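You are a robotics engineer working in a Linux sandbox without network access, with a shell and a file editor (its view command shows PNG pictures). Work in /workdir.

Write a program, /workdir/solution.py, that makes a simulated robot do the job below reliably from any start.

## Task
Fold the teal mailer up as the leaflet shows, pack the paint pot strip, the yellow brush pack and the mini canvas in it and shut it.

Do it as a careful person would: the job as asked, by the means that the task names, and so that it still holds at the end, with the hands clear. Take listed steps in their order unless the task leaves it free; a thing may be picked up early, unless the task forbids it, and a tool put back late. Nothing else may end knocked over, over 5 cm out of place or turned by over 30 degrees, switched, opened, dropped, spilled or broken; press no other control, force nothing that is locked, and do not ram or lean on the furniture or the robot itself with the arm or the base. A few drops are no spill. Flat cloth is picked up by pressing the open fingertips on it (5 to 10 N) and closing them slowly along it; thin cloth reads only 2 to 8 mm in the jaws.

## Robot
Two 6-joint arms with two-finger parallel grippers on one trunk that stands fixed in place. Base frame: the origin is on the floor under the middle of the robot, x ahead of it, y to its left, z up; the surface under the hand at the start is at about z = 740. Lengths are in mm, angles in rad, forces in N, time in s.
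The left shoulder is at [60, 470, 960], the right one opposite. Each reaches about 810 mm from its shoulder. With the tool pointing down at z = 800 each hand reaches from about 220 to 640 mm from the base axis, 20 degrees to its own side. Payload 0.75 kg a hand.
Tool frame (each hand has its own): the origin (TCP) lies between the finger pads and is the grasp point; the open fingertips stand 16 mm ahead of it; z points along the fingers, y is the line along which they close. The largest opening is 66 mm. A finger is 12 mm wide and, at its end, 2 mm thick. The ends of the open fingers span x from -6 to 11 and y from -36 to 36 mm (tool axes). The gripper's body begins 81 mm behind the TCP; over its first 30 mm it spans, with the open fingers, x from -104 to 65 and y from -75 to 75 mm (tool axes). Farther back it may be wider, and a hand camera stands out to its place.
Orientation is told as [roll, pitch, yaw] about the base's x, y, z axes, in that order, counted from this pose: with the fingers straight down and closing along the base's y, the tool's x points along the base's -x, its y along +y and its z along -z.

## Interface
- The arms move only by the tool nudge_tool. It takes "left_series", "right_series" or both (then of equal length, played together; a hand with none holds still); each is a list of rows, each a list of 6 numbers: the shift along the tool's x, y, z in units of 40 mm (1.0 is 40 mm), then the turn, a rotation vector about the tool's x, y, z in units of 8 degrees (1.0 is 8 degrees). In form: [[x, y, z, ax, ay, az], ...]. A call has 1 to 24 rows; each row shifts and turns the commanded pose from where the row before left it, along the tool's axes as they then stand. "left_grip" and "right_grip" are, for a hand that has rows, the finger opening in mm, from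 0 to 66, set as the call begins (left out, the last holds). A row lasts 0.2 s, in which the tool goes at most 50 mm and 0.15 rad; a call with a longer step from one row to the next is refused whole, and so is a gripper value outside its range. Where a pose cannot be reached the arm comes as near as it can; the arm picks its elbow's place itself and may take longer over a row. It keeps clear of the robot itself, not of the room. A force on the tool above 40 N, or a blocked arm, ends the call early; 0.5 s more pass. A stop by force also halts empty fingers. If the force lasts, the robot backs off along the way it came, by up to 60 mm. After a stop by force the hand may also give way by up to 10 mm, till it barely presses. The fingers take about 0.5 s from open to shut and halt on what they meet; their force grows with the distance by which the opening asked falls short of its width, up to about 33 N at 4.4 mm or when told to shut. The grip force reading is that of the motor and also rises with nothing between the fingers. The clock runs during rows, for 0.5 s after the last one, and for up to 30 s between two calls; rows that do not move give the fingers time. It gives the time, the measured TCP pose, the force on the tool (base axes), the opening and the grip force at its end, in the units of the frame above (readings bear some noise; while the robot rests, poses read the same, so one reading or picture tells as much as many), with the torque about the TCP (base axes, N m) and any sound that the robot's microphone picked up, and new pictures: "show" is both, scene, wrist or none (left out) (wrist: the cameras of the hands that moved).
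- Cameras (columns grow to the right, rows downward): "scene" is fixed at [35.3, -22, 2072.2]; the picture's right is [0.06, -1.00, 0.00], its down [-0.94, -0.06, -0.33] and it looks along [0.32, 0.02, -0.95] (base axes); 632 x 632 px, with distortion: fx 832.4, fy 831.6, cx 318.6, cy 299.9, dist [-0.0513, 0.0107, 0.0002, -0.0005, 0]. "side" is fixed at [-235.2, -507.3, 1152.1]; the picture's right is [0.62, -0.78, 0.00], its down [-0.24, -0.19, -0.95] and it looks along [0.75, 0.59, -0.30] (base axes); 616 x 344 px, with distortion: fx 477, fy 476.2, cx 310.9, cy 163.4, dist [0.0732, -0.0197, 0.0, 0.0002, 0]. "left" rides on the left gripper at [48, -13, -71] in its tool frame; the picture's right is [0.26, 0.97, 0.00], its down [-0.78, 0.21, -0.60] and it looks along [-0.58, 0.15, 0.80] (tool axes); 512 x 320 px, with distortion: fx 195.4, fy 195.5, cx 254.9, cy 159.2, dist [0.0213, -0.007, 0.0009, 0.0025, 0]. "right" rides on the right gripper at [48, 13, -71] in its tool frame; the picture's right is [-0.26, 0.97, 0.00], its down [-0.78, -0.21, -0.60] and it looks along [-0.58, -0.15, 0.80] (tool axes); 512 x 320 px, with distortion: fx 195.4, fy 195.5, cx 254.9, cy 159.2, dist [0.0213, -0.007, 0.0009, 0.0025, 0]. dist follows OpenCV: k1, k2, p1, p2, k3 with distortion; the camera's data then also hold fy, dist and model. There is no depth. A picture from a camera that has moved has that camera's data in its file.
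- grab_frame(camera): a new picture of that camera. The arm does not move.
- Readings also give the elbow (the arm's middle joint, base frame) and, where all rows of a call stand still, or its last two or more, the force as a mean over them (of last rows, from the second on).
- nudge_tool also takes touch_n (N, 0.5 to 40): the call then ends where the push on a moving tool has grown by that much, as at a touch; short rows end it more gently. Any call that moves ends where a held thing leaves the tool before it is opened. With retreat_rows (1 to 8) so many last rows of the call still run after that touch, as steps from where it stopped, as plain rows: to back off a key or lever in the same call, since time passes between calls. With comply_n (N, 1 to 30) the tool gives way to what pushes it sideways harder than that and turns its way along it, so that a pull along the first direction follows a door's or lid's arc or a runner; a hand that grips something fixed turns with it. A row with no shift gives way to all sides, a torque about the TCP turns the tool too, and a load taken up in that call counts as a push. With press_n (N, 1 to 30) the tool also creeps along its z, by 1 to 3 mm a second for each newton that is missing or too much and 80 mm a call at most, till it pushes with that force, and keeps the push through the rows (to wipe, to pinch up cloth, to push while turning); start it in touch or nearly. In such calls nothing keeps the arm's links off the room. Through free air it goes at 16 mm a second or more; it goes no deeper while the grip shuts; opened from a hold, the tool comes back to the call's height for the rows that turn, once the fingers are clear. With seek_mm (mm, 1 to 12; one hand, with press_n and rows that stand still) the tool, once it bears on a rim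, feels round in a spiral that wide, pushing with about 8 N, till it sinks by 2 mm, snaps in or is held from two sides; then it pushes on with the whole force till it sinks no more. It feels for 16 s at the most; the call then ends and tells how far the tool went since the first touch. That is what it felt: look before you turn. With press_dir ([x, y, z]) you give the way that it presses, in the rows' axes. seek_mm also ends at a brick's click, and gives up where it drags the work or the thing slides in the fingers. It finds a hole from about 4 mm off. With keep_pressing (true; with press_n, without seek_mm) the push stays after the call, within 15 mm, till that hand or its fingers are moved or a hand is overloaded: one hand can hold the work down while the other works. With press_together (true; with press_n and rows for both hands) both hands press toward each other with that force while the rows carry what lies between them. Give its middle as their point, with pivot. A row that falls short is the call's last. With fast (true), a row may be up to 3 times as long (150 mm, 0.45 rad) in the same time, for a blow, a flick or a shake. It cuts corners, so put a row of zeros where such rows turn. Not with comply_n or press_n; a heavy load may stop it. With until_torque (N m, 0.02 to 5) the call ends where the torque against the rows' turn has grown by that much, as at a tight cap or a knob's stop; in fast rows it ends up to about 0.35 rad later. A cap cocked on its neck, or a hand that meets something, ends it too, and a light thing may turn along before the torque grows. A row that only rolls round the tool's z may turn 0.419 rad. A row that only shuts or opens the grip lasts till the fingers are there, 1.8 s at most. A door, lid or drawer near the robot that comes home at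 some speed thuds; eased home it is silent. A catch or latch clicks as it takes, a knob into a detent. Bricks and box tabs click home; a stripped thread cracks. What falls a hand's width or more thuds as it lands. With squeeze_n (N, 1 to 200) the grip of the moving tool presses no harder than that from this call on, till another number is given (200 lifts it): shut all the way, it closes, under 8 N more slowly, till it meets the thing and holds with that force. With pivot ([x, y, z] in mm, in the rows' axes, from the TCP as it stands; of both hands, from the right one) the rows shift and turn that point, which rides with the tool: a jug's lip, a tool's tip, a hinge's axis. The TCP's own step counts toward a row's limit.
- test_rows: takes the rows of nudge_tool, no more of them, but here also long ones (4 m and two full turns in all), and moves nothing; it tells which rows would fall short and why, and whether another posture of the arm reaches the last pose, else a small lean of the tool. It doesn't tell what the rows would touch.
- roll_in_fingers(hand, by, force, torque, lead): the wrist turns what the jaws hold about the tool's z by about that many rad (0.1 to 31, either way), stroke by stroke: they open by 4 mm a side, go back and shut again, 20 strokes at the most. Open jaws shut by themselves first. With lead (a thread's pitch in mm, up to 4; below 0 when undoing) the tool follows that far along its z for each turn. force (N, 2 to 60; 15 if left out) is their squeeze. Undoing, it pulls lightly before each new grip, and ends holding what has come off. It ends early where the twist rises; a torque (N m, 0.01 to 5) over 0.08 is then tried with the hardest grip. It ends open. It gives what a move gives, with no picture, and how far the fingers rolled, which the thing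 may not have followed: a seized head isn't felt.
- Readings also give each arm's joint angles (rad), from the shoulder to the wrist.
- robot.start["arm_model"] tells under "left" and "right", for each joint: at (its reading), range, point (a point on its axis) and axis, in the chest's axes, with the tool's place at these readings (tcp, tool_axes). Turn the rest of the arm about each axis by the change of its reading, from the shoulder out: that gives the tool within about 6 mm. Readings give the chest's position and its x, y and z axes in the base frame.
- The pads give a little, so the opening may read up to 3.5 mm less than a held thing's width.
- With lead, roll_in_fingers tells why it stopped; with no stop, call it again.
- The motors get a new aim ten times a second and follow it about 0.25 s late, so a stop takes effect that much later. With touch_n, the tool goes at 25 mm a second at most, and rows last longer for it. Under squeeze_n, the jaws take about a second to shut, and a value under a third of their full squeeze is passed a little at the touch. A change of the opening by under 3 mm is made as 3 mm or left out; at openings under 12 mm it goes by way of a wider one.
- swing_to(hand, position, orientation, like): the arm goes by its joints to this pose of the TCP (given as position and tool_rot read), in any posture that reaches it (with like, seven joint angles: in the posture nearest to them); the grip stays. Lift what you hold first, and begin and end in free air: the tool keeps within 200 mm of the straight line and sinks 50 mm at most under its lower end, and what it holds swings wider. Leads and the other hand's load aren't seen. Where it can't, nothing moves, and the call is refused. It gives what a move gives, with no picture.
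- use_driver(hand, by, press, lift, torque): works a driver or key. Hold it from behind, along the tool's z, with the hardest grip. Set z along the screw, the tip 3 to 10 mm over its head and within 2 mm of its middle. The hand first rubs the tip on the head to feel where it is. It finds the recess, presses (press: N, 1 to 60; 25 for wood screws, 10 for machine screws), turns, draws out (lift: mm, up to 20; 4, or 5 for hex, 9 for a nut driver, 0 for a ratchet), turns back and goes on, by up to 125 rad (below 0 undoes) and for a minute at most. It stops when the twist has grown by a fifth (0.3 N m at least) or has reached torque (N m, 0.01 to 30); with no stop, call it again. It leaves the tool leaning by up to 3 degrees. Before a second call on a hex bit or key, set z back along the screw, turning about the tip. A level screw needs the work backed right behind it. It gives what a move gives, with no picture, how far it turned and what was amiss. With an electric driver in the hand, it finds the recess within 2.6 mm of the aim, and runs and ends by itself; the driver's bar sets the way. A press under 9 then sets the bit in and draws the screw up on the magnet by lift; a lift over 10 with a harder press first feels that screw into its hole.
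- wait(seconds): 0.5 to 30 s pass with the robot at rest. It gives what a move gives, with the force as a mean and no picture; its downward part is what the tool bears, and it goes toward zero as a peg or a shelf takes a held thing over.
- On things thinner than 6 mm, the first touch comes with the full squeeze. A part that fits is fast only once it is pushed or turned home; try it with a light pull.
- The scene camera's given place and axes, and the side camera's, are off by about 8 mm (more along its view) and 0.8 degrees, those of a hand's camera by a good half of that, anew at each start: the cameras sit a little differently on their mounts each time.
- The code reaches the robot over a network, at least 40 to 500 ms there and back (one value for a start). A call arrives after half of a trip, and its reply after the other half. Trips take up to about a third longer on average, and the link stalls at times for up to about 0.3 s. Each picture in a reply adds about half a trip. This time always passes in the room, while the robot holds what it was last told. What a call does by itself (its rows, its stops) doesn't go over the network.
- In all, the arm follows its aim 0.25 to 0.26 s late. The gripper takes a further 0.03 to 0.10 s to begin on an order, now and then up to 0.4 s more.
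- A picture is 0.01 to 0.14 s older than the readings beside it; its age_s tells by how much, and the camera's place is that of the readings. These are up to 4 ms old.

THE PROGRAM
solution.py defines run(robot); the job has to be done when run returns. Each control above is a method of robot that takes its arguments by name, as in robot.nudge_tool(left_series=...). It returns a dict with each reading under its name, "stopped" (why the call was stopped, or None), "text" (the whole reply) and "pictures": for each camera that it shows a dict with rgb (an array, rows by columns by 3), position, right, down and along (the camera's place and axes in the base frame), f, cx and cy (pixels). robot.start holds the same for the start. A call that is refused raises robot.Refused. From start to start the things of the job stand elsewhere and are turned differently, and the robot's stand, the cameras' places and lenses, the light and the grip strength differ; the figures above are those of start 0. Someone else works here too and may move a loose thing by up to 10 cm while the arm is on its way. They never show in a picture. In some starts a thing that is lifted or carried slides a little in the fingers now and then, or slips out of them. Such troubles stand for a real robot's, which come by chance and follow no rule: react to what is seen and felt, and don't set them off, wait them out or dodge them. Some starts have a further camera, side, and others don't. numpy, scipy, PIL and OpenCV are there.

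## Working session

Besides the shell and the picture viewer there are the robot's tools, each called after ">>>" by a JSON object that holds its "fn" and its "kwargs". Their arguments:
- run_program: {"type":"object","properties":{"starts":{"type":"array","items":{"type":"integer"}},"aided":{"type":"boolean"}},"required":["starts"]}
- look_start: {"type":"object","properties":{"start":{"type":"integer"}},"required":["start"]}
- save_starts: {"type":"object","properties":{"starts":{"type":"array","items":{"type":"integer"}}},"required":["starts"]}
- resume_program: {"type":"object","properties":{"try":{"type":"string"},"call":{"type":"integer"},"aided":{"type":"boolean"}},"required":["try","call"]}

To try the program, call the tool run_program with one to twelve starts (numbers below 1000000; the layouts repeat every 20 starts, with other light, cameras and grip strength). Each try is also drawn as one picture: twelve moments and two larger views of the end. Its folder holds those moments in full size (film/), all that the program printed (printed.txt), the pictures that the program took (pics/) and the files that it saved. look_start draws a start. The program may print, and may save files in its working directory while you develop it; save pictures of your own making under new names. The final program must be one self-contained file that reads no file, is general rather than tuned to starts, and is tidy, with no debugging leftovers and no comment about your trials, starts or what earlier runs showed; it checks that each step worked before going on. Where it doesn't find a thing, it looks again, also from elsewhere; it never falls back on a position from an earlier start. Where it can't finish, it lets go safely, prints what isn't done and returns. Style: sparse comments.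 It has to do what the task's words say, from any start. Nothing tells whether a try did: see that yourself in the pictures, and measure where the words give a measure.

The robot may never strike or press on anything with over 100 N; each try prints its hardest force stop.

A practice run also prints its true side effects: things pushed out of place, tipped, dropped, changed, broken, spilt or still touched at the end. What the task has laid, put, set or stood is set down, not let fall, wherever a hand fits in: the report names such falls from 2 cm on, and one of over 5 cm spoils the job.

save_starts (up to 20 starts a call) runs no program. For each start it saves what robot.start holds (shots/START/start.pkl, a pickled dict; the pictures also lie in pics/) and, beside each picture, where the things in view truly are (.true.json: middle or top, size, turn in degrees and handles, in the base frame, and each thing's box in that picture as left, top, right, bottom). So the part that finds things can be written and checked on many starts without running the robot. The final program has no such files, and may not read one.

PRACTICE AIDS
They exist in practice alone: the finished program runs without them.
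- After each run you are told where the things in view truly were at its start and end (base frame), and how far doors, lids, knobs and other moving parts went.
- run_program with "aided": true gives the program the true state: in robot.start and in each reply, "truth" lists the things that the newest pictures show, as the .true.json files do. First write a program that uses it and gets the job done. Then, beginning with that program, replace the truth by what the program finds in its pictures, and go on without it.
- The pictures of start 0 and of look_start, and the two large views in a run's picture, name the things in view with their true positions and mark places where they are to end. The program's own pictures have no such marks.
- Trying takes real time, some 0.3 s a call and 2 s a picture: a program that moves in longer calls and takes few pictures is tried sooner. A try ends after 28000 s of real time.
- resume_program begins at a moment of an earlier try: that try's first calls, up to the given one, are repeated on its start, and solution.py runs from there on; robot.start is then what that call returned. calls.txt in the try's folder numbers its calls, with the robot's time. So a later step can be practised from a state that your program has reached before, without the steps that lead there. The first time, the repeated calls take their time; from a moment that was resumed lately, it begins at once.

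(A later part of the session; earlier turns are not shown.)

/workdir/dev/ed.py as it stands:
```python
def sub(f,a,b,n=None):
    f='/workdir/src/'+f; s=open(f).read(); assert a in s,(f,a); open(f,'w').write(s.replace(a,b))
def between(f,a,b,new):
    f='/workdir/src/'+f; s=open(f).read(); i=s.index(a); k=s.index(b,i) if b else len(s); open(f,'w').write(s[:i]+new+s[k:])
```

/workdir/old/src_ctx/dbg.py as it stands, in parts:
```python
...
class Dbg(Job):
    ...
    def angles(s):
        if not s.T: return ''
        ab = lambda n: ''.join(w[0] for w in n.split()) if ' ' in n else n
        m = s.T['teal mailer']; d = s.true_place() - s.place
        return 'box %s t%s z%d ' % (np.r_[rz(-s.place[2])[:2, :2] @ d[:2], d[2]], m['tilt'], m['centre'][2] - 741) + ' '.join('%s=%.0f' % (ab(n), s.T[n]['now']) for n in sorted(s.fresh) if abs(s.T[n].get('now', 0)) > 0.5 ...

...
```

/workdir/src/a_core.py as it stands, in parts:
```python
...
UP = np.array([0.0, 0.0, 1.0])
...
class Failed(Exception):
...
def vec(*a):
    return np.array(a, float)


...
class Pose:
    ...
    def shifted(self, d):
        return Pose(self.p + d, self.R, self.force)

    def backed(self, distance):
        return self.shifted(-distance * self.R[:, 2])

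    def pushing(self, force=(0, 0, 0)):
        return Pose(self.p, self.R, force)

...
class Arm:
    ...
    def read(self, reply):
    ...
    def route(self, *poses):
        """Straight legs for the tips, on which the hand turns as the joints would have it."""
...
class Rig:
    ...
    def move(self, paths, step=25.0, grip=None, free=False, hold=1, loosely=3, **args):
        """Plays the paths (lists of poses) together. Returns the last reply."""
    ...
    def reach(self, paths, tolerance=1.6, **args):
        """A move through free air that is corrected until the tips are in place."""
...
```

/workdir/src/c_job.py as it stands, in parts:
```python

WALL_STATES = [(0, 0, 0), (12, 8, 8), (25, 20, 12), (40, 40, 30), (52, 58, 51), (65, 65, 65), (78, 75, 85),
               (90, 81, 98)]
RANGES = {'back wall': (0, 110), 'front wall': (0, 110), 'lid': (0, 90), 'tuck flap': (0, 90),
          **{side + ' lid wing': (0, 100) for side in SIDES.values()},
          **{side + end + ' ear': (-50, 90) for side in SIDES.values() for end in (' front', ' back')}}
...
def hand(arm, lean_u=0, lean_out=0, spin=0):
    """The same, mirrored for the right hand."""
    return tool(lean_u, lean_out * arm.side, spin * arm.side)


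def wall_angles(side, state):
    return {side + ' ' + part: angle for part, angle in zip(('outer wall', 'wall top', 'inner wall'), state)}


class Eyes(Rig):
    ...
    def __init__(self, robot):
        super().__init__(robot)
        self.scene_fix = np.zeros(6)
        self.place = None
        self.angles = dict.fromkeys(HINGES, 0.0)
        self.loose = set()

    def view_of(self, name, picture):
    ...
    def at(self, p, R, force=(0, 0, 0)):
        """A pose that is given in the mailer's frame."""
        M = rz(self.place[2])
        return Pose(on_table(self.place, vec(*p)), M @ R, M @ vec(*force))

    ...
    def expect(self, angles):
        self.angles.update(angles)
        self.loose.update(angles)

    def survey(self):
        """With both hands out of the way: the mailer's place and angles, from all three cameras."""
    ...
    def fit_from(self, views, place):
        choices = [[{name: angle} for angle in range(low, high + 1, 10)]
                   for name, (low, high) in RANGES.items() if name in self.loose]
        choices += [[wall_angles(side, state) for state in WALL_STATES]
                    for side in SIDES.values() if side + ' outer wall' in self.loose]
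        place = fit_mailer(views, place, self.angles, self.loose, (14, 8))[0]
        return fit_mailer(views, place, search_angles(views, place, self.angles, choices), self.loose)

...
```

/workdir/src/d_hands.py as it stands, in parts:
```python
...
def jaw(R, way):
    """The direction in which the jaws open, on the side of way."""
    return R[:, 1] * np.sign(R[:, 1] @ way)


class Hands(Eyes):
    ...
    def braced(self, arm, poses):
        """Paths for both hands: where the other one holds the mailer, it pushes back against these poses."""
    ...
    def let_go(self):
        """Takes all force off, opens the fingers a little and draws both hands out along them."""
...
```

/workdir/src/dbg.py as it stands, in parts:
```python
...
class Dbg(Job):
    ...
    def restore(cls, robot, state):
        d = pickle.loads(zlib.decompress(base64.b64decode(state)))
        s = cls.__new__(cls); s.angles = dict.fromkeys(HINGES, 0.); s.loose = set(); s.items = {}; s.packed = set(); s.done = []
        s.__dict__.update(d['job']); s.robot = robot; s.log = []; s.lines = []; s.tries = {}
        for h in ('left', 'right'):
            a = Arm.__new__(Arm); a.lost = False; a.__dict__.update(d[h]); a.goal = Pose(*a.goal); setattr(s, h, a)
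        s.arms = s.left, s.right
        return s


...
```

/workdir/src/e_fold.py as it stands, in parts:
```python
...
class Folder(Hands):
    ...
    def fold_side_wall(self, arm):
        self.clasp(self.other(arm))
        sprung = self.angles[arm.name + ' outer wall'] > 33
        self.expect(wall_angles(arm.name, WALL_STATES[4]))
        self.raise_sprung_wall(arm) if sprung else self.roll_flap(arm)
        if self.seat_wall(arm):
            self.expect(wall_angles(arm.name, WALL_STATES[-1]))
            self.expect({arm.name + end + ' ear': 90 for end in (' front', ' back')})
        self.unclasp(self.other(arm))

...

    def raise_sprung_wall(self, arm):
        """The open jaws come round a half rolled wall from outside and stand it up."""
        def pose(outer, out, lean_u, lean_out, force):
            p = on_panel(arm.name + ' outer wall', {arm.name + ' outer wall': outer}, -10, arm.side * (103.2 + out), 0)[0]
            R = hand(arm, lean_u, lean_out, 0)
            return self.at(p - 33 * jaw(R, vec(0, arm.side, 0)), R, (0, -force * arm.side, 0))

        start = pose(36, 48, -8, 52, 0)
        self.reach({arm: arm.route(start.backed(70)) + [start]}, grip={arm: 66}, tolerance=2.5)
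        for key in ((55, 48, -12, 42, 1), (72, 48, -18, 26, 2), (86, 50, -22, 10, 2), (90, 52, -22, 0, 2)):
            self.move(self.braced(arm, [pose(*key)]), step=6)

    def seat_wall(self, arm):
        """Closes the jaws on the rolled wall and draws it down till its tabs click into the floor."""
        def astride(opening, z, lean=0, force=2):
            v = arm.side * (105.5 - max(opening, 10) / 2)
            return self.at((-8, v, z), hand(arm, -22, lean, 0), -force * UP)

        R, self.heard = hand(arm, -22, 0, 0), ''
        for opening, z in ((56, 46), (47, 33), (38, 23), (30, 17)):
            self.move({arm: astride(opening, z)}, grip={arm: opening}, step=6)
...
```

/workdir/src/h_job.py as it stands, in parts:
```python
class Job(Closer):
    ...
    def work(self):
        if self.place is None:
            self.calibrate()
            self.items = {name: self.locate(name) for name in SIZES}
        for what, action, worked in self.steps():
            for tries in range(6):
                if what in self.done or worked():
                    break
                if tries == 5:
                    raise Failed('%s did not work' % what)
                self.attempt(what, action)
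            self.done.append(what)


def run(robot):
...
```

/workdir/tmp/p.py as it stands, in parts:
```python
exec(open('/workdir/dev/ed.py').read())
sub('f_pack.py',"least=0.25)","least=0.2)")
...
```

```bash
cd /workdir && grep -E "fold_ears/sweep|ease|ears|roll_flap.* 9[5-9]\]|side wall" runs/072_start4/lines.txt | sed 's/  */ /g; s/L \[-6[0-9] [^|]*|//; s/R \[-6[0-9] [^|]*|//' | grep -v clasp | cut -c1-150
```

```text
 239 > the right ears
 245 attempt/fold_ears R [-124 -125 13] e[0 2 2] F[-2 -3 3] w0.0 | box [1 0 0] t0 z1 bw=85 fw=91 lbe=-44 lfe=-38 rfe=-38
 246 fold_ears/sweep  R [ -71 -146 12] e[ 3 -1 1] F[-3 -2 1] w0.0 | box [0 0 0] t0 z1 bw=85 fw=91 lbe=-44 lfe=-38 rfe=-3
 247 fold_ears/sweep  R [ -44 -146 17] e[1 0 0] F[-4 -1 2] w0.0 | box [1 0 0] t0 z1 bw=85 fw=91 lfe=-38 rbe=-44 rfe=20
 248 fold_ears/sweep  R [ -25 -129 23] e[-1 -1 -1] F[-5 -3 2] w0.0 | box [2 0 1] t0 z1 bw=85 fw=91 lfe=-38 rbe=-44 rfe=53
 249 fold_ears/sweep  R [-16 -99 22] e[ 1 -2 0] F[-4 -4 2] w0.0 | box [2 0 1] t0 z1 bw=85 fw=91 lfe=-38 rbe=-44 rfe=97
 250 fold_ears/sweep  R [-23 -76 22] e[1 0 0] F[-3 -4 3] w0.0 | box [2 0 1] t0 z1 bw=85 fw=91 lfe=-38 rbe=-44 rfe=131
 251 fold_ears/sweep  R [-33 -65 21] e[ 0 1 -1] F[ 5 2 -3] w0.0 | box [2 0 1] t0 z1 bw=85 fw=91 lfe=-38 rbe=-44 rfe=149
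 252 fold_ears/sweep  R [-38 -62 21] e[ 0 1 -1] F[ 5 3 -4] w0.0 | box [2 0 1] t0 z1 bw=85 fw=91 lfe=-38 rbe=-44 rfe=157
 254 ease/sweep  R [ -19 -117 22] e[ 1 1 -1] F[ 4 2 -3] w0.0 | box [2 0 0] t0 z1 bw=85 fw=91 lfe=-38 rbe=-44 rfe=92
 255 attempt/fold_ears R [ -12 -173 66] e[ 1 0 -1] F[ 4 1 -3] w0.0 | box [2 0 0] t0 z1 bw=85 fw=91 lfe=-38 rbe=-44 rfe=92
 256 attempt/fold_ears R [ 121 -128 10] e[-2 -1 -1] F[-6 -4 2] w0.0 | box [2 0 1] t0 z1 bw=85 fw=91 lfe=-38 rbe=-44
 257 fold_ears/sweep  R [ 73 -147 8] e[-2 -1 -3] F[ 6 1 -3] w0.0 | box [2 0 1] t0 z1 bw=92 fw=91 lfe=-38 rbe=2 rfe=92
 258 fold_ears/sweep  R [ 45 -146 16] e[ 0 0 -1] F[ 6 2 -3] w0.0 | box [2 0 0] t0 z1 bw=92 fw=91 lfe=-38 rbe=28 rfe=92
 259 fold_ears/sweep  R [ 26 -128 24] e[1 0 0] F[ 6 2 -4] w0.0 | box [1 0 0] t0 z1 bw=92 fw=91 lfe=-38 rbe=59 rfe=92
 260 fold_ears/sweep  R [ 17 -96 21] e[0 1 0] F[2 0 2] w0.0 | box [1 1 0] t0 z1 bw=92 fw=90 lfe=-38 rbe=98 rfe=92
 261 fold_ears/sweep  R [ 25 -75 22] e[0 0 0] F[-3 -4 2] w0.0 | box [1 1 0] t0 z1 bw=91 fw=90 lfe=-38 rbe=125 rfe=92
 262 fold_ears/sweep  R [ 33 -66 22] e[0 1 0] F[-4 -4 2] w0.0 | box [1 1 0] t0 z1 bw=90 fw=90 lfe=-38 rbe=140 rfe=92
 263 fold_ears/sweep  R [ 37 -62 22] e[-1 1 0] F[-5 -3 3] w0.0 | box [1 1 0] t0 z1 bw=89 fw=91 lfe=-38 rbe=147 rfe=92
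 265 ease/sweep  R [ 22 -117 23] e[1 0 0] F[-1 0 -3] w0.0 | box [1 1 0] t0 z1 bw=89 fw=91 lfe=-38 rbe=86 rfe=92
 266 attempt/fold_ears R [ 15 -174 66] e[ 2 -1 -1] F[ 4 2 -3] w0.0 | box [1 1 0] t0 z1 bw=89 fw=91 lfe=-38 rbe=86 rfe=92
275 right ears [422 7 1] err[-1 -1 0] rfe=92/93 rbe=86/88
 275 > the left ears
 281 attempt/fold_ears L [-124 122 12] e[ 0 -5 1] F[-1 3 3] w0.0 | box [-1 0 0] t0 z1 bw=89 fw=90 lfe=-38 rbe=86 rfe=92
 282 attempt/fold_ears L [-124 122 11] e[ 0 -4 0] F[ 0 -2 -4] w0.0 | box [-1 0 0] t0 z1 bw=89 fw=90 lfe=-38 rbe=86 rfe=92
 283 attempt/fold_ears L [-124 124 11] e[ 0 -2 0] F[ 2 -2 -5] w0.0 | box [-1 0 0] t0 z1 bw=89 fw=90 lfe=-38 rbe=86 rfe=92
 284 fold_ears/sweep L [-71 144 11] e[ 4 -2 0] F[-2 1 3] w0.0 |  box [-1 0 0] t0 z1 bw=89 fw=90 lbe=-44 lfe=5 rbe=86 rfe=92
 285 fold_ears/sweep L [-44 144 17] e[ 1 -2 0] F[-4 2 1] w0.0 |  box [-1 0 0] t0 z1 bw=89 fw=90 lbe=-44 lfe=29 rbe=86 rfe=92
 286 fold_ears/sweep L [-25 128 23] e[-1 0 0] F[-4 2 2] w0.0 |  box [-1 0 0] t0 z1 fw=90 lbe=-44 lfe=61 llw=4 rbe=86 rfe=92
 287 fold_ears/sweep L [-16 98 21] e[1 1 0] F[-3 2 2] w0.0 |  box [-1 0 0] t0 z1 fw=90 lbe=-44 lfe=98 llw=4 rbe=86 rfe=92
 288 fold_ears/sweep L [-24 76 20] e[ 1 1 -2] F[2 0 2] w0.0 |  box [-1 0 0] t0 z1 bw=89 fw=90 lbe=-44 lfe=125 llw=4 rbe=86 rfe=92
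 289 fold_ears/sweep L [-32 66 22] e[0 0 0] F[ 4 -1 -4] w0.0 |  box [-1 0 0] t0 z1 bw=89 fw=90 lbe=-44 lfe=141 rbe=86 rfe=92
 290 fold_ears/sweep L [-38 62 22] e[ 0 -1 0] F[ 4 -1 -3] w0.0 |  box [-1 0 0] t0 z0 bw=89 fw=90 lbe=-44 lfe=150 rbe=86 rfe=92
 292 ease/sweep L [-20 117 24] e[ 1 -1 1] F[ 3 -3 -3] w0.0 |  box [-1 0 0] t0 z1 fw=90 lbe=-44 lfe=87 llw=4 rbe=86 rfe=92
 293 attempt/fold_ears L [-13 173 67] e[0 0 1] F[ 3 -1 -4] w0.0 | box [-1 0 0] t0 z1 fw=90 lbe=-44 lfe=87 llw=4 rbe=86 rfe=92
 294 attempt/fold_ears L [123 128 9] e[ 0 1 -2] F[-5 2 1] w0.0 | box [-1 0 0] t0 z1 bw=89 fw=90 lbe=-44 llw=4 rbe=86 rfe=92
 295 fold_ears/sweep L [ 75 146 9] e[ 0 1 -2] F[ 6 -1 -3] w0.0 |  box [-1 0 0] t0 z1 fw=90 lbe=-7 lfe=87 llw=4 rbe=86 rfe=92
 296 fold_ears/sweep L [ 45 145 17] e[ 0 -2 -1] F[ 6 -2 -4] w0.0 |  box [-1 0 0] t0 z1 fw=90 lbe=22 lfe=87 llw=4 rbe=86 rfe=92
 297 fold_ears/sweep L [ 25 128 25] e[1 0 1] F[ 4 0 -4] w0.0 |  box [-1 0 0] t0 z0 fw=90 lbe=56 lfe=87 llw=4 rbe=86 rfe=92
 298 fold_ears/sweep L [15 94 23] e[-3 -3 1] F[0 0 2] w0.0 |  box [-1 0 0] t0 z0 bw=92 fw=90 lbe=103 lfe=87 llw=4 rbe=86 rfe=92
 299 fold_ears/sweep L [24 74 22] e[ 0 -1 0] F[-4 3 3] w0.0 |  box [-1 0 0] t0 z1 bw=90 fw=89 lbe=132 lfe=87 llw=4 rbe=86 rfe=92
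 300 fold_ears/sweep L [33 66 22] e[ 1 -1 0] F[-4 2 3] w0.0 |  box [-1 0 0] t0 z1 bw=89 fw=89 lbe=148 lfe=87 llw=4 rbe=86 rfe=92
 301 fold_ears/sweep L [40 63 21] e[ 2 1 -1] F[-5 5 3] w0.0 |  box [ 0 0 -1] t0 z0 bw=88 fw=89 lbe=153 lfe=87 llw=4 rbe=86 rfe=92
 303 ease/sweep L [ 21 116 25] e[ 1 -2 2] F[ 0 1 -3] w0.0 |  box [ 0 -1 -1] t0 z1 fw=90 lbe=90 lfe=87 llw=4 rbe=86 rfe=92
 304 attempt/fold_ears L [ 13 172 68] e[0 0 1] F[ 3 -2 -4] w0.0 | box [ 0 -1 -1] t0 z1 fw=90 lbe=89 lfe=87 llw=4 rbe=86 rfe=92
313 left ears [424 9 1] err[0 0 0] lfe=87/84 lbe=89/90
 313 > the left side wall
 323 fold_side_wall/roll_flap L [-9 86 98] e[1 0 1] F[-3 4 2] w0.0 |  box [ 2 -2 -1] t0 z0 fw=90 lbe=90 lfe=90 liw=6 llw=4 low=90 lwt=21 rbe=86 rfe=92
346 left side wall [425 9 0] err[ 0 -1 0] low=90/88 lwt=80/85 liw=99/96
 346 > the right side wall
 356 fold_side_wall/roll_flap  R [ -8 -86 98] e[1 0 1] F[-3 -5 2] w0.0 | box [3 1 1] t0 z0 fw=90 rbe=90 rfe=92 riw=8 row=90 rwt=21
379 right side wall [429 8 1] err[0 0 0] row=90/91 rwt=80/82 riw=99/96
```

```bash
cd /workdir && python3 - <<'E'
exec(open('dev/ed.py').read())
f='e_fold.py'
between(f,'    def raise_sprung_wall(self, arm):','    def seat_wall(self, arm):','''    def raise_sprung_wall(self, arm):
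        """Both fingers come from outside, one under the half rolled wall and one on its flap, and stand it up."""
        def pose(v, z, lean_u, lean_out, force):
            R = hand(arm, lean_u, lean_out, 0)
            return self.at(vec(-10, v * arm.side, z) - 28 * jaw(R, vec(0, arm.side, 0)), R, (0, -force * arm.side, 0))

        start = pose(225, 12, -4, 52, 0)
        self.reach({arm: arm.route(start.backed(60)) + [start]}, grip={arm: 56}, tolerance=2.5)
        for key in ((153, 11, -8, 50, 1), (146, 29, -11, 42, 2), (134, 41, -15, 30, 2), (118, 48, -19, 16, 2),
                    (106, 50, -22, 2, 2)):
            self.move(self.braced(arm, [pose(*key)]), step=6)

''')
sub(f,"sprung = self.angles[arm.name + ' outer wall'] > 33","sprung = sum(self.angles[name] for name in wall_angles(arm.name, WALL_STATES[0])) > 75")
f='c_job.py'
sub(f,'''WALL_STATES = [(0, 0, 0), (12, 8, 8), (25, 20, 12), (40, 40, 30), (52, 58, 51), (65, 65, 65), (78, 75, 85),
               (90, 81, 98)]''','''WALL_STATES = [(0, 0, 0), (12, 8, 8), (25, 20, 12), (40, 40, 30), (52, 58, 51), (65, 65, 65), (78, 75, 85),
               (50, 22, 3), (28, 60, 3), (50, 60, 8), (90, 81, 98)]''')
sub(f,"        self.loose = set()\n","        self.loose, self.moving = set(), set()\n")
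sub(f,"        self.loose.update(angles)\n","        self.loose.update(angles)\n        self.moving.update(angles)\n")
sub(f,"in RANGES.items() if name in self.loose]","in RANGES.items() if name in self.moving]")
sub(f,"if side + ' outer wall' in self.loose]","if side + ' outer wall' in self.moving]")
sub('h_job.py',"            self.done.append(what)\n","            self.done.append(what)\n            self.moving.clear()\n")
sub('dbg.py',"s.loose = set(); s.items","s.loose = set(); s.moving = set(); s.items")
E
cat > dev/x_sprung.py <<'E'
def experiment(j):
    if j.n < 360:
        real = j.seat_wall
        def half(arm):
            j.seat_wall = real
            def astride(opening, z, lean=0, force=2):
                return j.at((-8, arm.side * (105.5 - max(opening, 10) / 2), z), hand(arm, -22, lean, 0), -force * UP)
            for opening, z in ((56, 46), (47, 33), (38, 23), (30, 17)): j.move({arm: astride(opening, z)}, grip={arm: opening}, step=6)
            j.move({arm: astride(18, 17)}, grip={arm: 20}, step=6, hold=13)
            raise Failed('test')
        j.seat_wall = half
    j.work()
E
dev/mk x_sprung 072_start4:346,070_start4:372 "MAX_TRIES=2; STOP_AFTER=None
Dbg.pack = lambda *a: (_ for _ in ()).throw(Halt('end'))"
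```

```text
(no output)
```

>>> {"fn": "resume_program", "kwargs": {"try": "070_start4", "call": 372, "aided": true}}

```text
start 4: the program ran to its end; ended at 996 s after 68 calls; force stops 1, the hardest at 48 N; side effects: none; picture: runs/073_start4/film.png
truly, at the start (base frame, mm): teal mailer middle [328.0, 43.0, 741.0], turned -63.0 degrees; paint pot strip middle [355.0, 326.0, 749.0], turned -169.0 degrees; teal mailer inside top [332.0, 45.0, 743.0], turned -63.0 degrees; yellow brush pack middle [410.0, -327.0, 748.0], turned 97.0 degrees; mini canvas middle [550.0, -226.0, 748.0], turned 8.0 degrees; teal mailer left outer wall middle [268.0, 162.0, 741.0], turned to 0.0 degrees (shut 90.0, open 0.0); teal mailer left back ear middle [350.0, 197.0, 741.0], turned to 0.0 degrees (shut 90.0, open 0.0); teal mailer back wall middle [409.0, 85.0, 741.0], turned to -0.0 degrees (shut 90.0, open 0.0); teal mailer left wall top middle [253.0, 191.0, 741.0], turned to 0.0 degrees (shut 90.0, open 0.0); teal mailer right front ear middle [306.0, -111.0, 741.0], turned to -0.0 degrees (shut 90.0, open 0.0); teal mailer left inner wall middle [238.0, 220.0, 741.0], turned to 0.0 degrees (shut 90.0, open 0.0); teal mailer left front ear middle [191.0, 116.0, 741.0], turned to -0.0 degrees (shut 90.0, open 0.0); teal mailer left lid wing middle [439.0, 227.0, 741.0], turned to 0.0 degrees (shut 90.0, open 0.0); teal mailer right wall top middle [403.0, -105.0, 741.0], turned to 0.0 degrees (shut 90.0, open 0.0); teal mailer front wall middle [247.0, 2.0, 741.0], turned to 0.0 degrees (shut 90.0, open 0.0); teal mailer right inner wall middle [418.0, -133.0, 741.0], turned to 0.0 degrees (shut 90.0, open 0.0)
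truly, at the end (base frame, mm): teal mailer middle [417.0, 14.0, 741.0], turned -88.0 degrees; paint pot strip middle [452.0, 451.0, 749.0], turned 0.0 degrees; teal mailer inside top [421.0, 14.0, 743.0], turned -88.0 degrees; yellow brush pack middle [494.0, -450.0, 748.0], turned 0.0 degrees; mini canvas middle [316.0, -449.0, 748.0], turned 180.0 degrees; teal mailer left lid wing middle [472.0, 130.0, 862.0], turned to 3.8 degrees (shut 90.0, open 0.0); teal mailer right lid wing middle [480.0, -98.0, 862.0], turned to 0.2 degrees (shut 90.0, open 0.0); teal mailer left wall top middle [414.0, 114.0, 801.0], turned to 81.3 degrees (shut 90.0, open 0.0); teal mailer right wall top middle [420.0, -86.0, 801.0], turned to 80.9 degrees (shut 90.0, open 0.0); teal mailer right front ear middle [386.0, -87.0, 770.0], turned to 89.6 degrees (shut 90.0, open 0.0); teal mailer left outer wall middle [414.0, 118.0, 771.0], turned to 89.6 degrees (shut 90.0, open 0.0); teal mailer right outer wall middle [420.0, -89.0, 771.0], turned to 89.6 degrees (shut 90.0, open 0.0); teal mailer left inner wall middle [414.0, 110.0, 773.0], turned to 98.0 degrees (shut 90.0, open 0.0); teal mailer right inner wall middle [420.0, -82.0, 773.0], turned to 98.4 degrees (shut 90.0, open 0.0); teal mailer right back ear middle [454.0, -85.0, 769.0], turned to 89.6 degrees (shut 90.0, open 0.0); teal mailer tuck flap middle [476.0, 16.0, 946.0], turned to -0.1 degrees (shut 90.0, open 0.0)
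truly, parts that move: teal mailer left outer wall turns from 90 (shut) to 0 (open) degrees: 0 at the start, 0 to 89.6 on the way, 89.6 at the end; teal mailer left back ear turns from 90 (shut) to 0 (open) degrees: 0 at the start, 0 to 0 on the way, 0 at the end; teal mailer back wall turns from 90 (shut) to 0 (open) degrees: -0 at the start, -0 to 91.3 on the way, 90.8 at the end; teal mailer left wall top turns from 90 (shut) to 0 (open) degrees: 0 at the start, 0 to 81.3 on the way, 81.3 at the end; teal mailer right front ear turns from 90 (shut) to 0 (open) degrees: -0 at the start, -0 to 101 on the way, 89.6 at the end; teal mailer left inner wall turns from 90 (shut) to 0 (open) degrees: 0 at the start, 0 to 98.3 on the way, 98 at the end; teal mailer left front ear turns from 90 (shut) to 0 (open) degrees: -0 at the start, -0 to -0 on the way, -0 at the end; teal mailer left lid wing turns from 90 (shut) to 0 (open) degrees: 0 at the start, 0 to 3.9 on the way, 3.8 at the end
Trouble with the right side wall: the jaws do not go down over the wall
440 HALT end
```

>>> {"fn": "resume_program", "kwargs": {"try": "072_start4", "call": 346, "aided": true}}

```text
start 4: the program ran to its end; ended at 852 s after 30 calls; force stops 0; side effects: none; picture: runs/074_start4/film.png
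truly, at the start (base frame, mm): teal mailer middle [328.0, 43.0, 741.0], turned -63.0 degrees; paint pot strip middle [355.0, 326.0, 749.0], turned -169.0 degrees; teal mailer inside top [332.0, 45.0, 743.0], turned -63.0 degrees; yellow brush pack middle [410.0, -327.0, 748.0], turned 97.0 degrees; mini canvas middle [550.0, -226.0, 748.0], turned 8.0 degrees; teal mailer left outer wall middle [268.0, 162.0, 741.0], turned to 0.0 degrees (shut 90.0, open 0.0); teal mailer left back ear middle [350.0, 197.0, 741.0], turned to 0.0 degrees (shut 90.0, open 0.0); teal mailer back wall middle [409.0, 85.0, 741.0], turned to -0.0 degrees (shut 90.0, open 0.0); teal mailer left wall top middle [253.0, 191.0, 741.0], turned to 0.0 degrees (shut 90.0, open 0.0); teal mailer right front ear middle [306.0, -111.0, 741.0], turned to -0.0 degrees (shut 90.0, open 0.0); teal mailer left inner wall middle [238.0, 220.0, 741.0], turned to 0.0 degrees (shut 90.0, open 0.0); teal mailer left front ear middle [191.0, 116.0, 741.0], turned to -0.0 degrees (shut 90.0, open 0.0); teal mailer left lid wing middle [439.0, 227.0, 741.0], turned to 0.0 degrees (shut 90.0, open 0.0); teal mailer right wall top middle [403.0, -105.0, 741.0], turned to 0.0 degrees (shut 90.0, open 0.0); teal mailer front wall middle [247.0, 2.0, 741.0], turned to 0.0 degrees (shut 90.0, open 0.0); teal mailer right inner wall middle [418.0, -133.0, 741.0], turned to 0.0 degrees (shut 90.0, open 0.0)
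truly, at the end (base frame, mm): teal mailer middle [324.0, -166.0, 741.0], turned -51.0 degrees; paint pot strip middle [452.0, 451.0, 749.0], turned 0.0 degrees; teal mailer inside top [327.0, -163.0, 743.0], turned -51.0 degrees; yellow brush pack middle [494.0, -450.0, 748.0], turned 0.0 degrees; mini canvas middle [316.0, -449.0, 748.0], turned 180.0 degrees; teal mailer right inner wall middle [396.0, -253.0, 807.0], turned to 45.6 degrees (shut 90.0, open 0.0); teal mailer right lid wing middle [447.0, -212.0, 862.0], turned to -0.4 degrees (shut 90.0, open 0.0); teal mailer right wall top middle [413.0, -274.0, 790.0], turned to 56.6 degrees (shut 90.0, open 0.0); teal mailer right front ear middle [362.0, -265.0, 770.0], turned to 88.8 degrees (shut 90.0, open 0.0); teal mailer right outer wall middle [402.0, -260.0, 764.0], turned to 50.2 degrees (shut 90.0, open 0.0); teal mailer tuck flap middle [378.0, -122.0, 946.0], turned to -0.1 degrees (shut 90.0, open 0.0); teal mailer right back ear middle [416.0, -222.0, 770.0], turned to 85.9 degrees (shut 90.0, open 0.0); teal mailer lid middle [375.0, -124.0, 860.0], turned to -0.6 degrees (shut 90.0, open 0.0); teal mailer front wall middle [277.0, -204.0, 771.0], turned to 90.4 degrees (shut 90.0, open 0.0); teal mailer back wall middle [373.0, -126.0, 771.0], turned to 88.5 degrees (shut 90.0, open 0.0); teal mailer left wall top middle [261.0, -88.0, 801.0], turned to 80.1 degrees (shut 90.0, open 0.0)
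truly, parts that move: teal mailer left outer wall turns from 90 (shut) to 0 (open) degrees: 0 at the start, 0 to 90.4 on the way, 89.6 at the end; teal mailer left back ear turns from 90 (shut) to 0 (open) degrees: 0 at the start, -43.7 to 153.2 on the way, 89.5 at the end; teal mailer back wall turns from 90 (shut) to 0 (open) degrees: -0 at the start, -0 to 92.1 on the way, 88.5 at the end; teal mailer left wall top turns from 90 (shut) to 0 (open) degrees: 0 at the start, -0.1 to 99.5 on the way, 80.1 at the end; teal mailer right front ear turns from 90 (shut) to 0 (open) degrees: -0 at the start, -38.4 to 157.8 on the way, 88.8 at the end; teal mailer left inner wall turns from 90 (shut) to 0 (open) degrees: 0 at the start, 0 to 112.8 on the way, 99.1 at the end; teal mailer left front ear turns from 90 (shut) to 0 (open) degrees: -0 at the start, -38.4 to 150.1 on the way, 89.6 at the end; teal mailer left lid wing turns from 90 (shut) to 0 (open) degrees: 0 at the start, 0 to 4 on the way, 3.9 at the end
Trouble with the right side wall: test
```

```bash
cd /workdir && for r in 073_start4 074_start4; do echo == $r; grep -E "sprung|seat_wall|side wall|TROUBLE" runs/$r/lines.txt | sed 's/  */ /g; s/L \[-[56][0-9] [^|]*|//; s/fold_side_wall.//' | cut -c1-150; done
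```

```text
== 073_start4
 372 > the right side wall
 389 raise_sprung_wall R [ -10 -210 33] e[ 0 -2 -1] F[-4 -2 3] w55.9 | box [ 0 -2 1] t0 z1 bw=88 fw=90 rbe=81 rfe=84 row=29 rwt=63
 390 raise_sprung_wall  R [ -8 -137 37] e[ 3 -2 4] F[-7 -9 11] w56.6 | box [ 0 -2 1] t0 z0 bw=88 fw=90 rbe=91 rfe=89 row=62 rwt=107
 391 raise_sprung_wall  R [ -10 -126 48] e[ 2 -1 0] F[-1 -2 -2] w55.9 | box [ 1 -1 1] t0 z0 bw=88 fw=90 rbe=87 rfe=88 riw=2 row=67 rwt=92
 392 raise_sprung_wall  R [ -11 -110 55] e[1 0 0] F[-1 -1 -1] w55.9 | box [ 1 -1 1] t0 z0 bw=88 fw=90 rbe=88 rfe=88 riw=4 row=69 rwt=96
 393 raise_sprung_wall  R [ -7 -95 57] e[ 4 -4 1] F[-5 -9 6] w56.4 | box [2 0 2] t0 z0 bw=88 fw=90 rbe=101 rfe=101 riw=15 row=70 rwt=92
 394 raise_sprung_wall  R [ -6 -80 56] e[ 4 -2 5] F[ -6 -11 9] w56.4 | box [3 1 2] t0 z0 bw=91 fw=90 rbe=133 rfe=89 riw=18 row=85 rwt=87
 395 seat_wall R [ -3 -76 56] e[ 5 1 10] F[ -8 -11 15] w56.6 | box [5 3 3] t0 z0 bw=91 fw=90 rbe=134 rfe=89 riw=21 row=87 rwt=83
 395 TROUBLE the jaws do not go down over the wall [(', 1229)]
407 right side wall [423 31 1] err[ 0 -1 0] rbe=88/84 row=47/46 rwt=64/45 riw=8/39
 407 > the right side wall
 415 raise_sprung_wall R [ -11 -208 33] e[ 0 -1 -1] F[-4 -1 2] w55.7 | box [ 0 -2 -1] t0 z1 bw=91 fw=90 rbe=88 rfe=87 riw=8 row=46 rwt=64
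 416 raise_sprung_wall  R [ -11 -133 38] e[1 2 6] F[-7 -7 12] w56.6 | box [ 0 -1 -1] t0 z0 bw=91 fw=90 rbe=89 rfe=88 riw=3 row=72 rwt=100
 417 raise_sprung_wall  R [ -11 -127 47] e[ 1 -2 -1] F[ 0 -2 -2] w55.7 | box [ 0 -2 -1] t0 z0 bw=91 fw=90 rbe=89 rfe=89 riw=6 row=82 rwt=76
 418 raise_sprung_wall  R [ -13 -110 54] e[-1 0 -1] F[ 0 -2 -1] w55.7 | box [ 0 -2 -1] t0 z0 bw=91 fw=90 rbe=90 rfe=90 riw=8 row=89 rwt=75
 419 raise_sprung_wall  R [-13 -89 56] e[-2 2 0] F[-3 -5 2] w55.7 | box [ 0 -2 -1] t0 z0 bw=91 fw=90 rbe=89 rfe=89 riw=10 row=86 rwt=87
 420 raise_sprung_wall  R [-12 -77 49] e[-2 1 -1] F[-4 -7 2] w55.9 | box [ 0 -2 0] t0 z0 bw=91 fw=90 rbe=90 rfe=90 riw=11 row=90 rwt=95
 421 seat_wall R [ -9 -79 43] e[-1 -2 -3] F[-4 -5 2] w55.9 | box [ 0 -2 0] t0 z0 bw=91 fw=90 rbe=90 rfe=90 riw=17 row=90 rwt=98
 422 seat_wall R [ -7 -81 33] e[1 1 0] F[1 2 4] w46.8 | box [ 0 -1 0] t0 z0 bw=91 fw=90 rbe=90 rfe=90 riw=29 row=90 rwt=100
 423 seat_wall R [ -7 -86 23] e[1 0 0] F[1 3 4] w37.9 | box [ 0 -1 0] t0 z0 bw=91 fw=90 rbe=90 rfe=90 riw=45 row=90 rwt=99
 424 seat_wall R [ -7 -90 16] e[ 1 1 -1] F[2 2 4] w30.2 | box [ 0 -1 0] t0 z0 bw=91 fw=90 rbe=90 rfe=90 riw=57 row=90 rwt=99
 425 seat_wall R [ -5 -99 18] e[ 3 -3 1] F[2 3 2] w8.2 | box [1 0 1] t0 z0 bw=91 fw=90 rbe=90 rfe=90 riw=110 row=90 rwt=70
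 426 seat_wall R [ -8 -100 18] e[0 0 0] F[ 5 8 -3] w13.0 | box [-1 -3 1] t1 z2 bw=91 fw=90 rbe=90 rfe=90 riw=111 row=90 rwt=65
 427 seat_wall R [ -9 -102 17] e[-1 -3 -1] F[-5 -6 4] w8.2 | box [-1 -3 0] t0 z1 bw=91 fw=90 rbe=90 rfe=90 riw=103 row=90 rwt=78
428 SOUND seat_wall heard: click, click
 428 seat_wall R [ -9 -102 13] e[ 0 0 -3] F[ 3 3 20] w8.6 | box [-1 -3 0] t0 z1 bw=91 fw=90 rbe=90 rfe=90 riw=100 row=90 rwt=81
 429 seat_wall R [ -9 -102 12] e[ 0 1 -1] F[-2 0 -3] w8.6 | box [-1 -3 0] t0 z1 bw=91 fw=90 rbe=90 rfe=90 riw=100 row=90 rwt=81
 430 seat_wall R [ -7 -101 13] e[1 1 0] F[ 0 1 -2] w29.5 | box [-1 -3 0] t0 z1 bw=91 fw=90 rbe=90 rfe=90 riw=98 row=90 rwt=81
 431 seat_wall R [ -29 -103 97] e[-1 -1 -3] F[ 3 5 -3] w29.5 | box [-1 -3 0] t0 z0 bw=91 fw=90 rbe=90 rfe=90 riw=98 row=90 rwt=81
440 right side wall [419 13 2] err[0 0 0] row=90/91 rwt=81/82 riw=98/96
440 TROUBLE end [('<lambda>', 1837)]
== 074_start4
 346 > the right side wall
 364 TROUBLE test [(', 1229)]
376 right side wall [ 325 -165 39] err[ 0 -2 0] row=50/49 rwt=57/44 riw=46/56
```

```bash
cd /workdir && awk '$1>=362 || $1+0==0' runs/074_start4/lines.txt | sed 's/  */ /g' | cut -c1-190; grep -E "let_go" runs/073_start4/lines.txt | sed 's/  */ /g' | cut -c1-190
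```

```text
 362 fold_side_wall/half R [ -9 -85 23] e[-1 1 0] F[1 2 4] w37.9 | box [3 1 1] t0 z0 fw=90 rbe=90 rfe=91 riw=46 row=90 rwt=99
 363 fold_side_wall/half R [ -9 -89 17] e[-1 2 0] F[2 3 3] w30.0 | box [3 1 1] t0 z0 fw=90 rbe=90 rfe=91 riw=57 row=90 rwt=99
 364 fold_side_wall/half R [-11 -94 17] e[-3 2 0] F[3 6 0] w20.6 | box [2 0 1] t0 z1 fw=90 rbe=90 rfe=90 riw=82 row=89 rwt=84
 364 TROUBLE test [('fold_side_wall', 1229)]
 365 attempt/let_go L [-62 48 20] e[1 0 0] F[ 0 1 -3] w15.8 | box [ 2 -1 1] t0 z1 fw=90 rbe=90 rfe=90 riw=82 row=89 rwt=84
 366 attempt/let_go R [-12 -95 19] e[-1 0 1] F[ 4 5 -2] w34.8 | box [ 1 -6 1] t0 z0 fw=90 rbe=89 rfe=90 riw=69 row=88 rwt=83
 367 attempt/let_go L [-62 56 49] e[-1 -1 0] F[ 3 -4 -3] w15.8 | box [ 1 -7 1] t0 z0 fw=90 rbe=89 rfe=90 riw=69 row=88 rwt=83
 368 attempt/let_go R [-24 -95 46] e[-1 0 -1] F[ 4 5 -3] w34.8 | box [ -7 -11 -1] t7 z14 fw=90 rbe=89 rfe=89 riw=67 row=88 rwt=82
 369 attempt/let_go L [-63 80 115] e[-1 0 0] F[ 4 -4 -2] w15.8 | box [ -7 -11 -1] t7 z14 fw=90 rbe=89 rfe=89 riw=67 row=88 rwt=82
 370 attempt/let_go R [-50 -95 110] e[ 0 0 -1] F[ 3 5 -2] w35.0 | box [-33 -27 -3] t26 z45 fw=90 llw=4 rbe=89 rfe=89 riw=66 row=87 rwt=77
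 371 attempt/survey L [-67 216 149] e[-1 1 0] F[ 4 -3 0] w15.8 | R [ -69 -277 164] e[0 1 1] F[4 2 0] w34.1 | box [-100 -175 39] t0 z0 bw=88 fw=90 rbe=86 rfe=89 riw=46 row=50 rwt=57
 372 attempt/survey L [-70 301 169] e[-1 1 -1] F[ 4 0 -2] w15.8 | R [ -72 -299 171] e[-1 0 1] F[ 4 1 -1] w34.1 | box [-100 -175 39] t0 z0 bw=88 fw=90 rbe=86 rfe=89 riw=46 row=50 rwt=57
 373 attempt/survey L [-70 301 169] e[ 0 1 -1] F[ 4 0 -1] w66.0 | R [ -71 -299 171] e[0 0 1] F[-4 -1 -1] w66.0 | box [-100 -175 39] t0 z0 bw=88 fw=90 rbe=86 rfe=89 riw=46 row=50 rwt=57
376 right side wall [ 325 -165 39] err[ 0 -2 0] row=50/49 rwt=57/44 riw=46/56
376 nt
 j.work()
 ~~~~~~^^
 File "solution.py", line 1665, in work
 self.attempt(what, action)
 ~~~~~~~~~~~~^^^^^^^^^^^^^^
 File "solution.py", line 1785, in attempt
 s.checkpoint(str(s.n))
 ~~~~~~~~~~~~^^^^^^^^^^
 File "solution.py", line 1795, in checkpoint
 open('state_%s.txt' % tag, 'w').write('STATE = %r\n' % base64.b64encode(zlib.compress(pickle.dumps(d))).decode())
 ~~~~~~~~~~~~^^^
_pickle.PicklingError: Can't pickle <class '<run_path>.Dbg'>: import of module '<run_path>' failed

 396 attempt/let_go L [-57 51 22] e[ 3 -1 3] F[ 1 -1 -2] w15.8 | box [6 4 3] t0 z0 bw=91 fw=90 rbe=134 rfe=89 riw=21 row=88 rwt=83
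 397 attempt/let_go R [ -1 -76 57] e[ 2 -1 1] F[-1 -2 0] w65.8 | box [7 6 3] t0 z0 bw=91 fw=90 rbe=89 rfe=89 riw=13 row=84 rwt=91
 398 attempt/let_go L [-54 62 52] e[3 0 1] F[ 4 -4 -3] w15.8 | box [7 6 3] t0 z0 bw=91 fw=90 rbe=89 rfe=89 riw=13 row=83 rwt=91
 399 attempt/let_go R [-11 -77 83] e[ 1 -1 -2] F[ 4 5 -2] w65.8 | box [ 8 17 1] t0 z0 fw=90 rbe=88 rfe=87 riw=8 row=47 rwt=64
 400 attempt/let_go L [-53 88 119] e[2 1 1] F[ 3 -3 -2] w15.8 | box [ 8 17 1] t0 z0 fw=90 llw=4 rbe=88 rfe=87 riw=8 row=47 rwt=64
 401 attempt/let_go R [-37 -78 145] e[ 1 -1 -3] F[ 0 0 -2] w65.8 | box [ 8 17 1] t0 z0 fw=90 llw=4 rfe=87 riw=8 row=47 rwt=64
```

```bash
cd /workdir && python3 - <<'E'
exec(open('dev/ed.py').read())
f='e_fold.py'
between(f,'    def raise_sprung_wall(self, arm):','    def seat_wall(self, arm):','''    def raise_sprung_wall(self, arm):
        """Both fingers come from outside, one under the half rolled wall and one on its flap, and stand it up."""
        def pose(v, z, opening, lean_u, lean_out):
            R = hand(arm, lean_u, lean_out, 0)
            p = vec(-10, v * arm.side, z) - opening / 2 * jaw(R, vec(0, arm.side, 0))
            return self.at(p, R, (0, -2 * arm.side, 0))

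        start = pose(230, 14, 66, -4, 54).pushing()
        self.reach({arm: arm.route(start.backed(60)) + [start]}, grip={arm: 66}, tolerance=2.5)
        for key in ((160, 14, 66, -6, 54), (146, 29, 66, -9, 44), (134, 41, 66, -13, 34), (118, 48, 62, -17, 26),
                    (105, 50, 56, -20, 22), (105, 50, 56, -22, 2)):
            self.move(self.braced(arm, [pose(*key)]), grip={arm: key[2]}, step=6)

''')
f='d_hands.py'
between(f,'    def let_go(self):',None,'''    def let_go(self):
        """Takes the force off, opens the fingers and draws them out. A hand that pinches the card goes last."""
        for arm in sorted(self.arms, key=lambda arm: 0.7 < arm.width < 6):
            opening = {arm: min(66, arm.width + 26)} if arm.width > 0.7 else None
            for distance in (0, 30, 80):
                for away in (arm.pose().backed(distance), arm.pose().shifted(UP * distance)):
                    try:
                        self.move({arm: away}, step=12, hold=2, grip=opening, squeeze_n=200)
                        break
                    except (Failed, self.robot.Refused):
                        continue
''')
E
sed -i 's/j.seat_wall = real/del j.seat_wall/' dev/x_sprung.py
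cat dev/dry.py | head -60
```

```text
import sys, json
exec(open('/workdir/solution.py').read()); exec(open('/workdir/dev/hand.py').read())
class Rb:
    class Refused(Exception): pass
class Dry(Job):
    """Kinematic dry run: prints the tightest clearances and wrist angles of each move."""
    def __init__(s,start,check):
        rb=Rb(); rb.start=pickle.load(open(f'/workdir/shots/{start}/start.pkl','rb')); super().__init__(rb)
        T={}
        for cam in ('scene','left','right'):
            t=json.load(open(f'/workdir/shots/{start}/pics/000_{cam}.true.json')); T.update({e['name']:e for e in (t if isinstance(t,list) else t.get('things',t))})
        m=T['teal mailer']; s.p0=vec(*m['centre'][:2],(m['yaw']+270)%360-180); s.true={n:vec(*T[n]['centre'][:2],T[n]['yaw']) for n in SIZES}
        s.trace={a:[] for a in s.arms}; s.n=0; s.check=check; s.last=None; s.seen=dict(s.angles)
        for a in s.arms:
            def rt(pose,near,a=a,f=a.row_to):
                q,row=f(pose,near); s.trace[a].append((pose,q)); return q,row
            a.row_to=rt
    def calibrate(s):
        s.place=s.p0
        for a in s.arms: s.swing(a,s.parked(a))
    def swing(s,a,pose): a.q=a.solve(pose); a.restart(a.q); a.lost=False
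    def survey(s):
        s.seen=dict(s.angles); s.move({a:a.route(s.ready(a)) for a in s.arms},step=35,free=True)
    def glance(s): pass
    def locate(s,n): return s.true[n]
    def spot(s,a,n,p,*k,**kk): s.true[n]=p; return p
    def slid(s,*a): return np.zeros(3)
    def check_held(s,*a): pass
    def pinch(s,a,w): a.width=2
    def seat_wall(s,a): super().seat_wall(a); return True
    def attempt(s,what,action):
        try: action(); s.survey()
        except Failed as e: print('  FAIL',what,e,[(f.name,f.lineno) for f in traceback.extract_tb(e.__traceback__)][1:]); raise
    def call(s,name,**k):
        s.n+=1
        if name=='nudge_tool':
            st=[f for f in traceback.extract_stack() if f.name not in('call','move','reach')]; line=st[-1]
            worst={};msg=''
            for a in s.arms: a.width=k.get(a.name+'_grip',a.width)
            N=max(map(len,s.trace.values()))
            for i in sorted(set(range(N-1,-1,-2))) if s.check else []:
                for n,d in clearances({a:s.trace[a][i][0] if s.trace[a] else a.goal for a in s.arms},{a:a.width for a in s.arms},s.place,s.seen if line.name not in('sweep','bear_down') else None).items():
                    if n[2]=='f' and (d>-2.5 or line.name in('seat_wall','shut_lid') or n.endswith('table') and d>-4): continue
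                    worst[n]=min(d,worst.get(n,1e9))
            for a in s.arms:
                if s.trace[a]:
                    Q=np.degrees([a.q]+[q for p,q in s.trace[a]]); a.q=s.trace[a][-1][1]
                    if np.abs(Q[:,4]).min()<12 or np.abs(np.diff(Q,axis=0)).max()>16 or Q[:,2].min()<32 or np.abs(Q[:,[3,5]]).max()>165: msg+=' %s J5min %.0f jump %.0f elbow %.0f J46 %.0f'%(a.name,np.abs(Q[:,4]).min(),np.abs(np.diff(Q,axis=0)).max(),Q[:,2].min(),np.abs(Q[:,[3,5]]).max())
                s.trace[a]=[]
            bad=sorted((d,n) for n,d in worst.items() if d<8)[:2]
            if (bad or msg) and s.last!=(st[-2].lineno,line.lineno): print(' ',s.n,st[-2].name,st[-2].lineno,line.name,line.lineno,' '.join('%s %.0f'%(n,d) for d,n in bad),msg); s.last=st[-2].lineno,line.lineno
        return {'stopped':None,'text':'','pictures':{}}
for st in eval(sys.argv[1]):
    j=Dry(st,len(sys.argv)>2)
    try: j.work(); print('done',st,j.n,[d for d in j.done[:0]],{ab(n):np.round(p) for n,p in j.items.items()})
    except Failed as e: print('failed',st,e)
```

```bash
cd /workdir && dev/mk - - "Folder.roll_flap = Folder.raise_sprung_wall" && python3 dev/dry.py "[4]" c 2>&1 | grep -E "sprung|done|Err"; dev/mk x_sprung 072_start4:346,070_start4:372 "MAX_TRIES=2; STOP_AFTER=None
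Dbg.pack = lambda *a: (_ for _ in ()).throw(Halt('end'))"
```

```text
  218 fold_side_wall 1228 raise_sprung_wall 1268   left J5min 15 jump 17 elbow 109 J46 67
done 4 400 [] {'pps': array([455., 450.,   0.]), 'ybp': array([ 500., -450.,    0.]), 'mc': array([ 320., -450.,    0.])}
```

>>> {"fn": "resume_program", "kwargs": {"try": "070_start4", "call": 372, "aided": true}}

```text
start 4: the program ran to its end; ended at 935 s after 43 calls; force stops 0; side effects: none; picture: runs/075_start4/film.png
truly, at the start (base frame, mm): teal mailer middle [328.0, 43.0, 741.0], turned -63.0 degrees; paint pot strip middle [355.0, 326.0, 749.0], turned -169.0 degrees; teal mailer inside top [332.0, 45.0, 743.0], turned -63.0 degrees; yellow brush pack middle [410.0, -327.0, 748.0], turned 97.0 degrees; mini canvas middle [550.0, -226.0, 748.0], turned 8.0 degrees; teal mailer left outer wall middle [268.0, 162.0, 741.0], turned to 0.0 degrees (shut 90.0, open 0.0); teal mailer left back ear middle [350.0, 197.0, 741.0], turned to 0.0 degrees (shut 90.0, open 0.0); teal mailer back wall middle [409.0, 85.0, 741.0], turned to -0.0 degrees (shut 90.0, open 0.0); teal mailer left wall top middle [253.0, 191.0, 741.0], turned to 0.0 degrees (shut 90.0, open 0.0); teal mailer right front ear middle [306.0, -111.0, 741.0], turned to -0.0 degrees (shut 90.0, open 0.0); teal mailer left inner wall middle [238.0, 220.0, 741.0], turned to 0.0 degrees (shut 90.0, open 0.0); teal mailer left front ear middle [191.0, 116.0, 741.0], turned to -0.0 degrees (shut 90.0, open 0.0); teal mailer left lid wing middle [439.0, 227.0, 741.0], turned to 0.0 degrees (shut 90.0, open 0.0); teal mailer right wall top middle [403.0, -105.0, 741.0], turned to 0.0 degrees (shut 90.0, open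 0.0); teal mailer front wall middle [247.0, 2.0, 741.0], turned to 0.0 degrees (shut 90.0, open 0.0); teal mailer right inner wall middle [418.0, -133.0, 741.0], turned to 0.0 degrees (shut 90.0, open 0.0)
truly, at the end (base frame, mm): teal mailer middle [419.0, 15.0, 741.0], turned -89.0 degrees; paint pot strip middle [452.0, 451.0, 749.0], turned 0.0 degrees; teal mailer inside top [423.0, 15.0, 743.0], turned -89.0 degrees; yellow brush pack middle [494.0, -450.0, 748.0], turned 0.0 degrees; mini canvas middle [316.0, -449.0, 748.0], turned 180.0 degrees; teal mailer left lid wing middle [477.0, 130.0, 862.0], turned to 3.8 degrees (shut 90.0, open 0.0); teal mailer right lid wing middle [484.0, -98.0, 862.0], turned to 0.2 degrees (shut 90.0, open 0.0); teal mailer left wall top middle [416.0, 115.0, 801.0], turned to 81.1 degrees (shut 90.0, open 0.0); teal mailer right wall top middle [421.0, -86.0, 801.0], turned to 81.4 degrees (shut 90.0, open 0.0); teal mailer left outer wall middle [416.0, 118.0, 771.0], turned to 89.6 degrees (shut 90.0, open 0.0); teal mailer right outer wall middle [421.0, -89.0, 771.0], turned to 89.6 degrees (shut 90.0, open 0.0); teal mailer left inner wall middle [416.0, 111.0, 773.0], turned to 98.1 degrees (shut 90.0, open 0.0); teal mailer right inner wall middle [421.0, -82.0, 772.0], turned to 97.8 degrees (shut 90.0, open 0.0); teal mailer right back ear middle [456.0, -85.0, 770.0], turned to 89.5 degrees (shut 90.0, open 0.0); teal mailer tuck flap middle [482.0, 16.0, 946.0], turned to -0.1 degrees (shut 90.0, open 0.0); teal mailer lid middle [481.0, 16.0, 860.0], turned to 0.3 degrees (shut 90.0, open 0.0)
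truly, parts that move: teal mailer left outer wall turns from 90 (shut) to 0 (open) degrees: 0 at the start, 0 to 89.6 on the way, 89.6 at the end; teal mailer left back ear turns from 90 (shut) to 0 (open) degrees: 0 at the start, 0 to 0 on the way, 0 at the end; teal mailer back wall turns from 90 (shut) to 0 (open) degrees: -0 at the start, -0 to 89.2 on the way, 89.2 at the end; teal mailer left wall top turns from 90 (shut) to 0 (open) degrees: 0 at the start, 0 to 81.1 on the way, 81.1 at the end; teal mailer right front ear turns from 90 (shut) to 0 (open) degrees: -0 at the start, -0 to 90 on the way, 89.5 at the end; teal mailer left inner wall turns from 90 (shut) to 0 (open) degrees: 0 at the start, 0 to 98.2 on the way, 98.1 at the end; teal mailer left front ear turns from 90 (shut) to 0 (open) degrees: -0 at the start, -0 to -0 on the way, -0 at the end; teal mailer left lid wing turns from 90 (shut) to 0 (open) degrees: 0 at the start, 0 to 3.8 on the way, 3.8 at the end
415 HALT end
```

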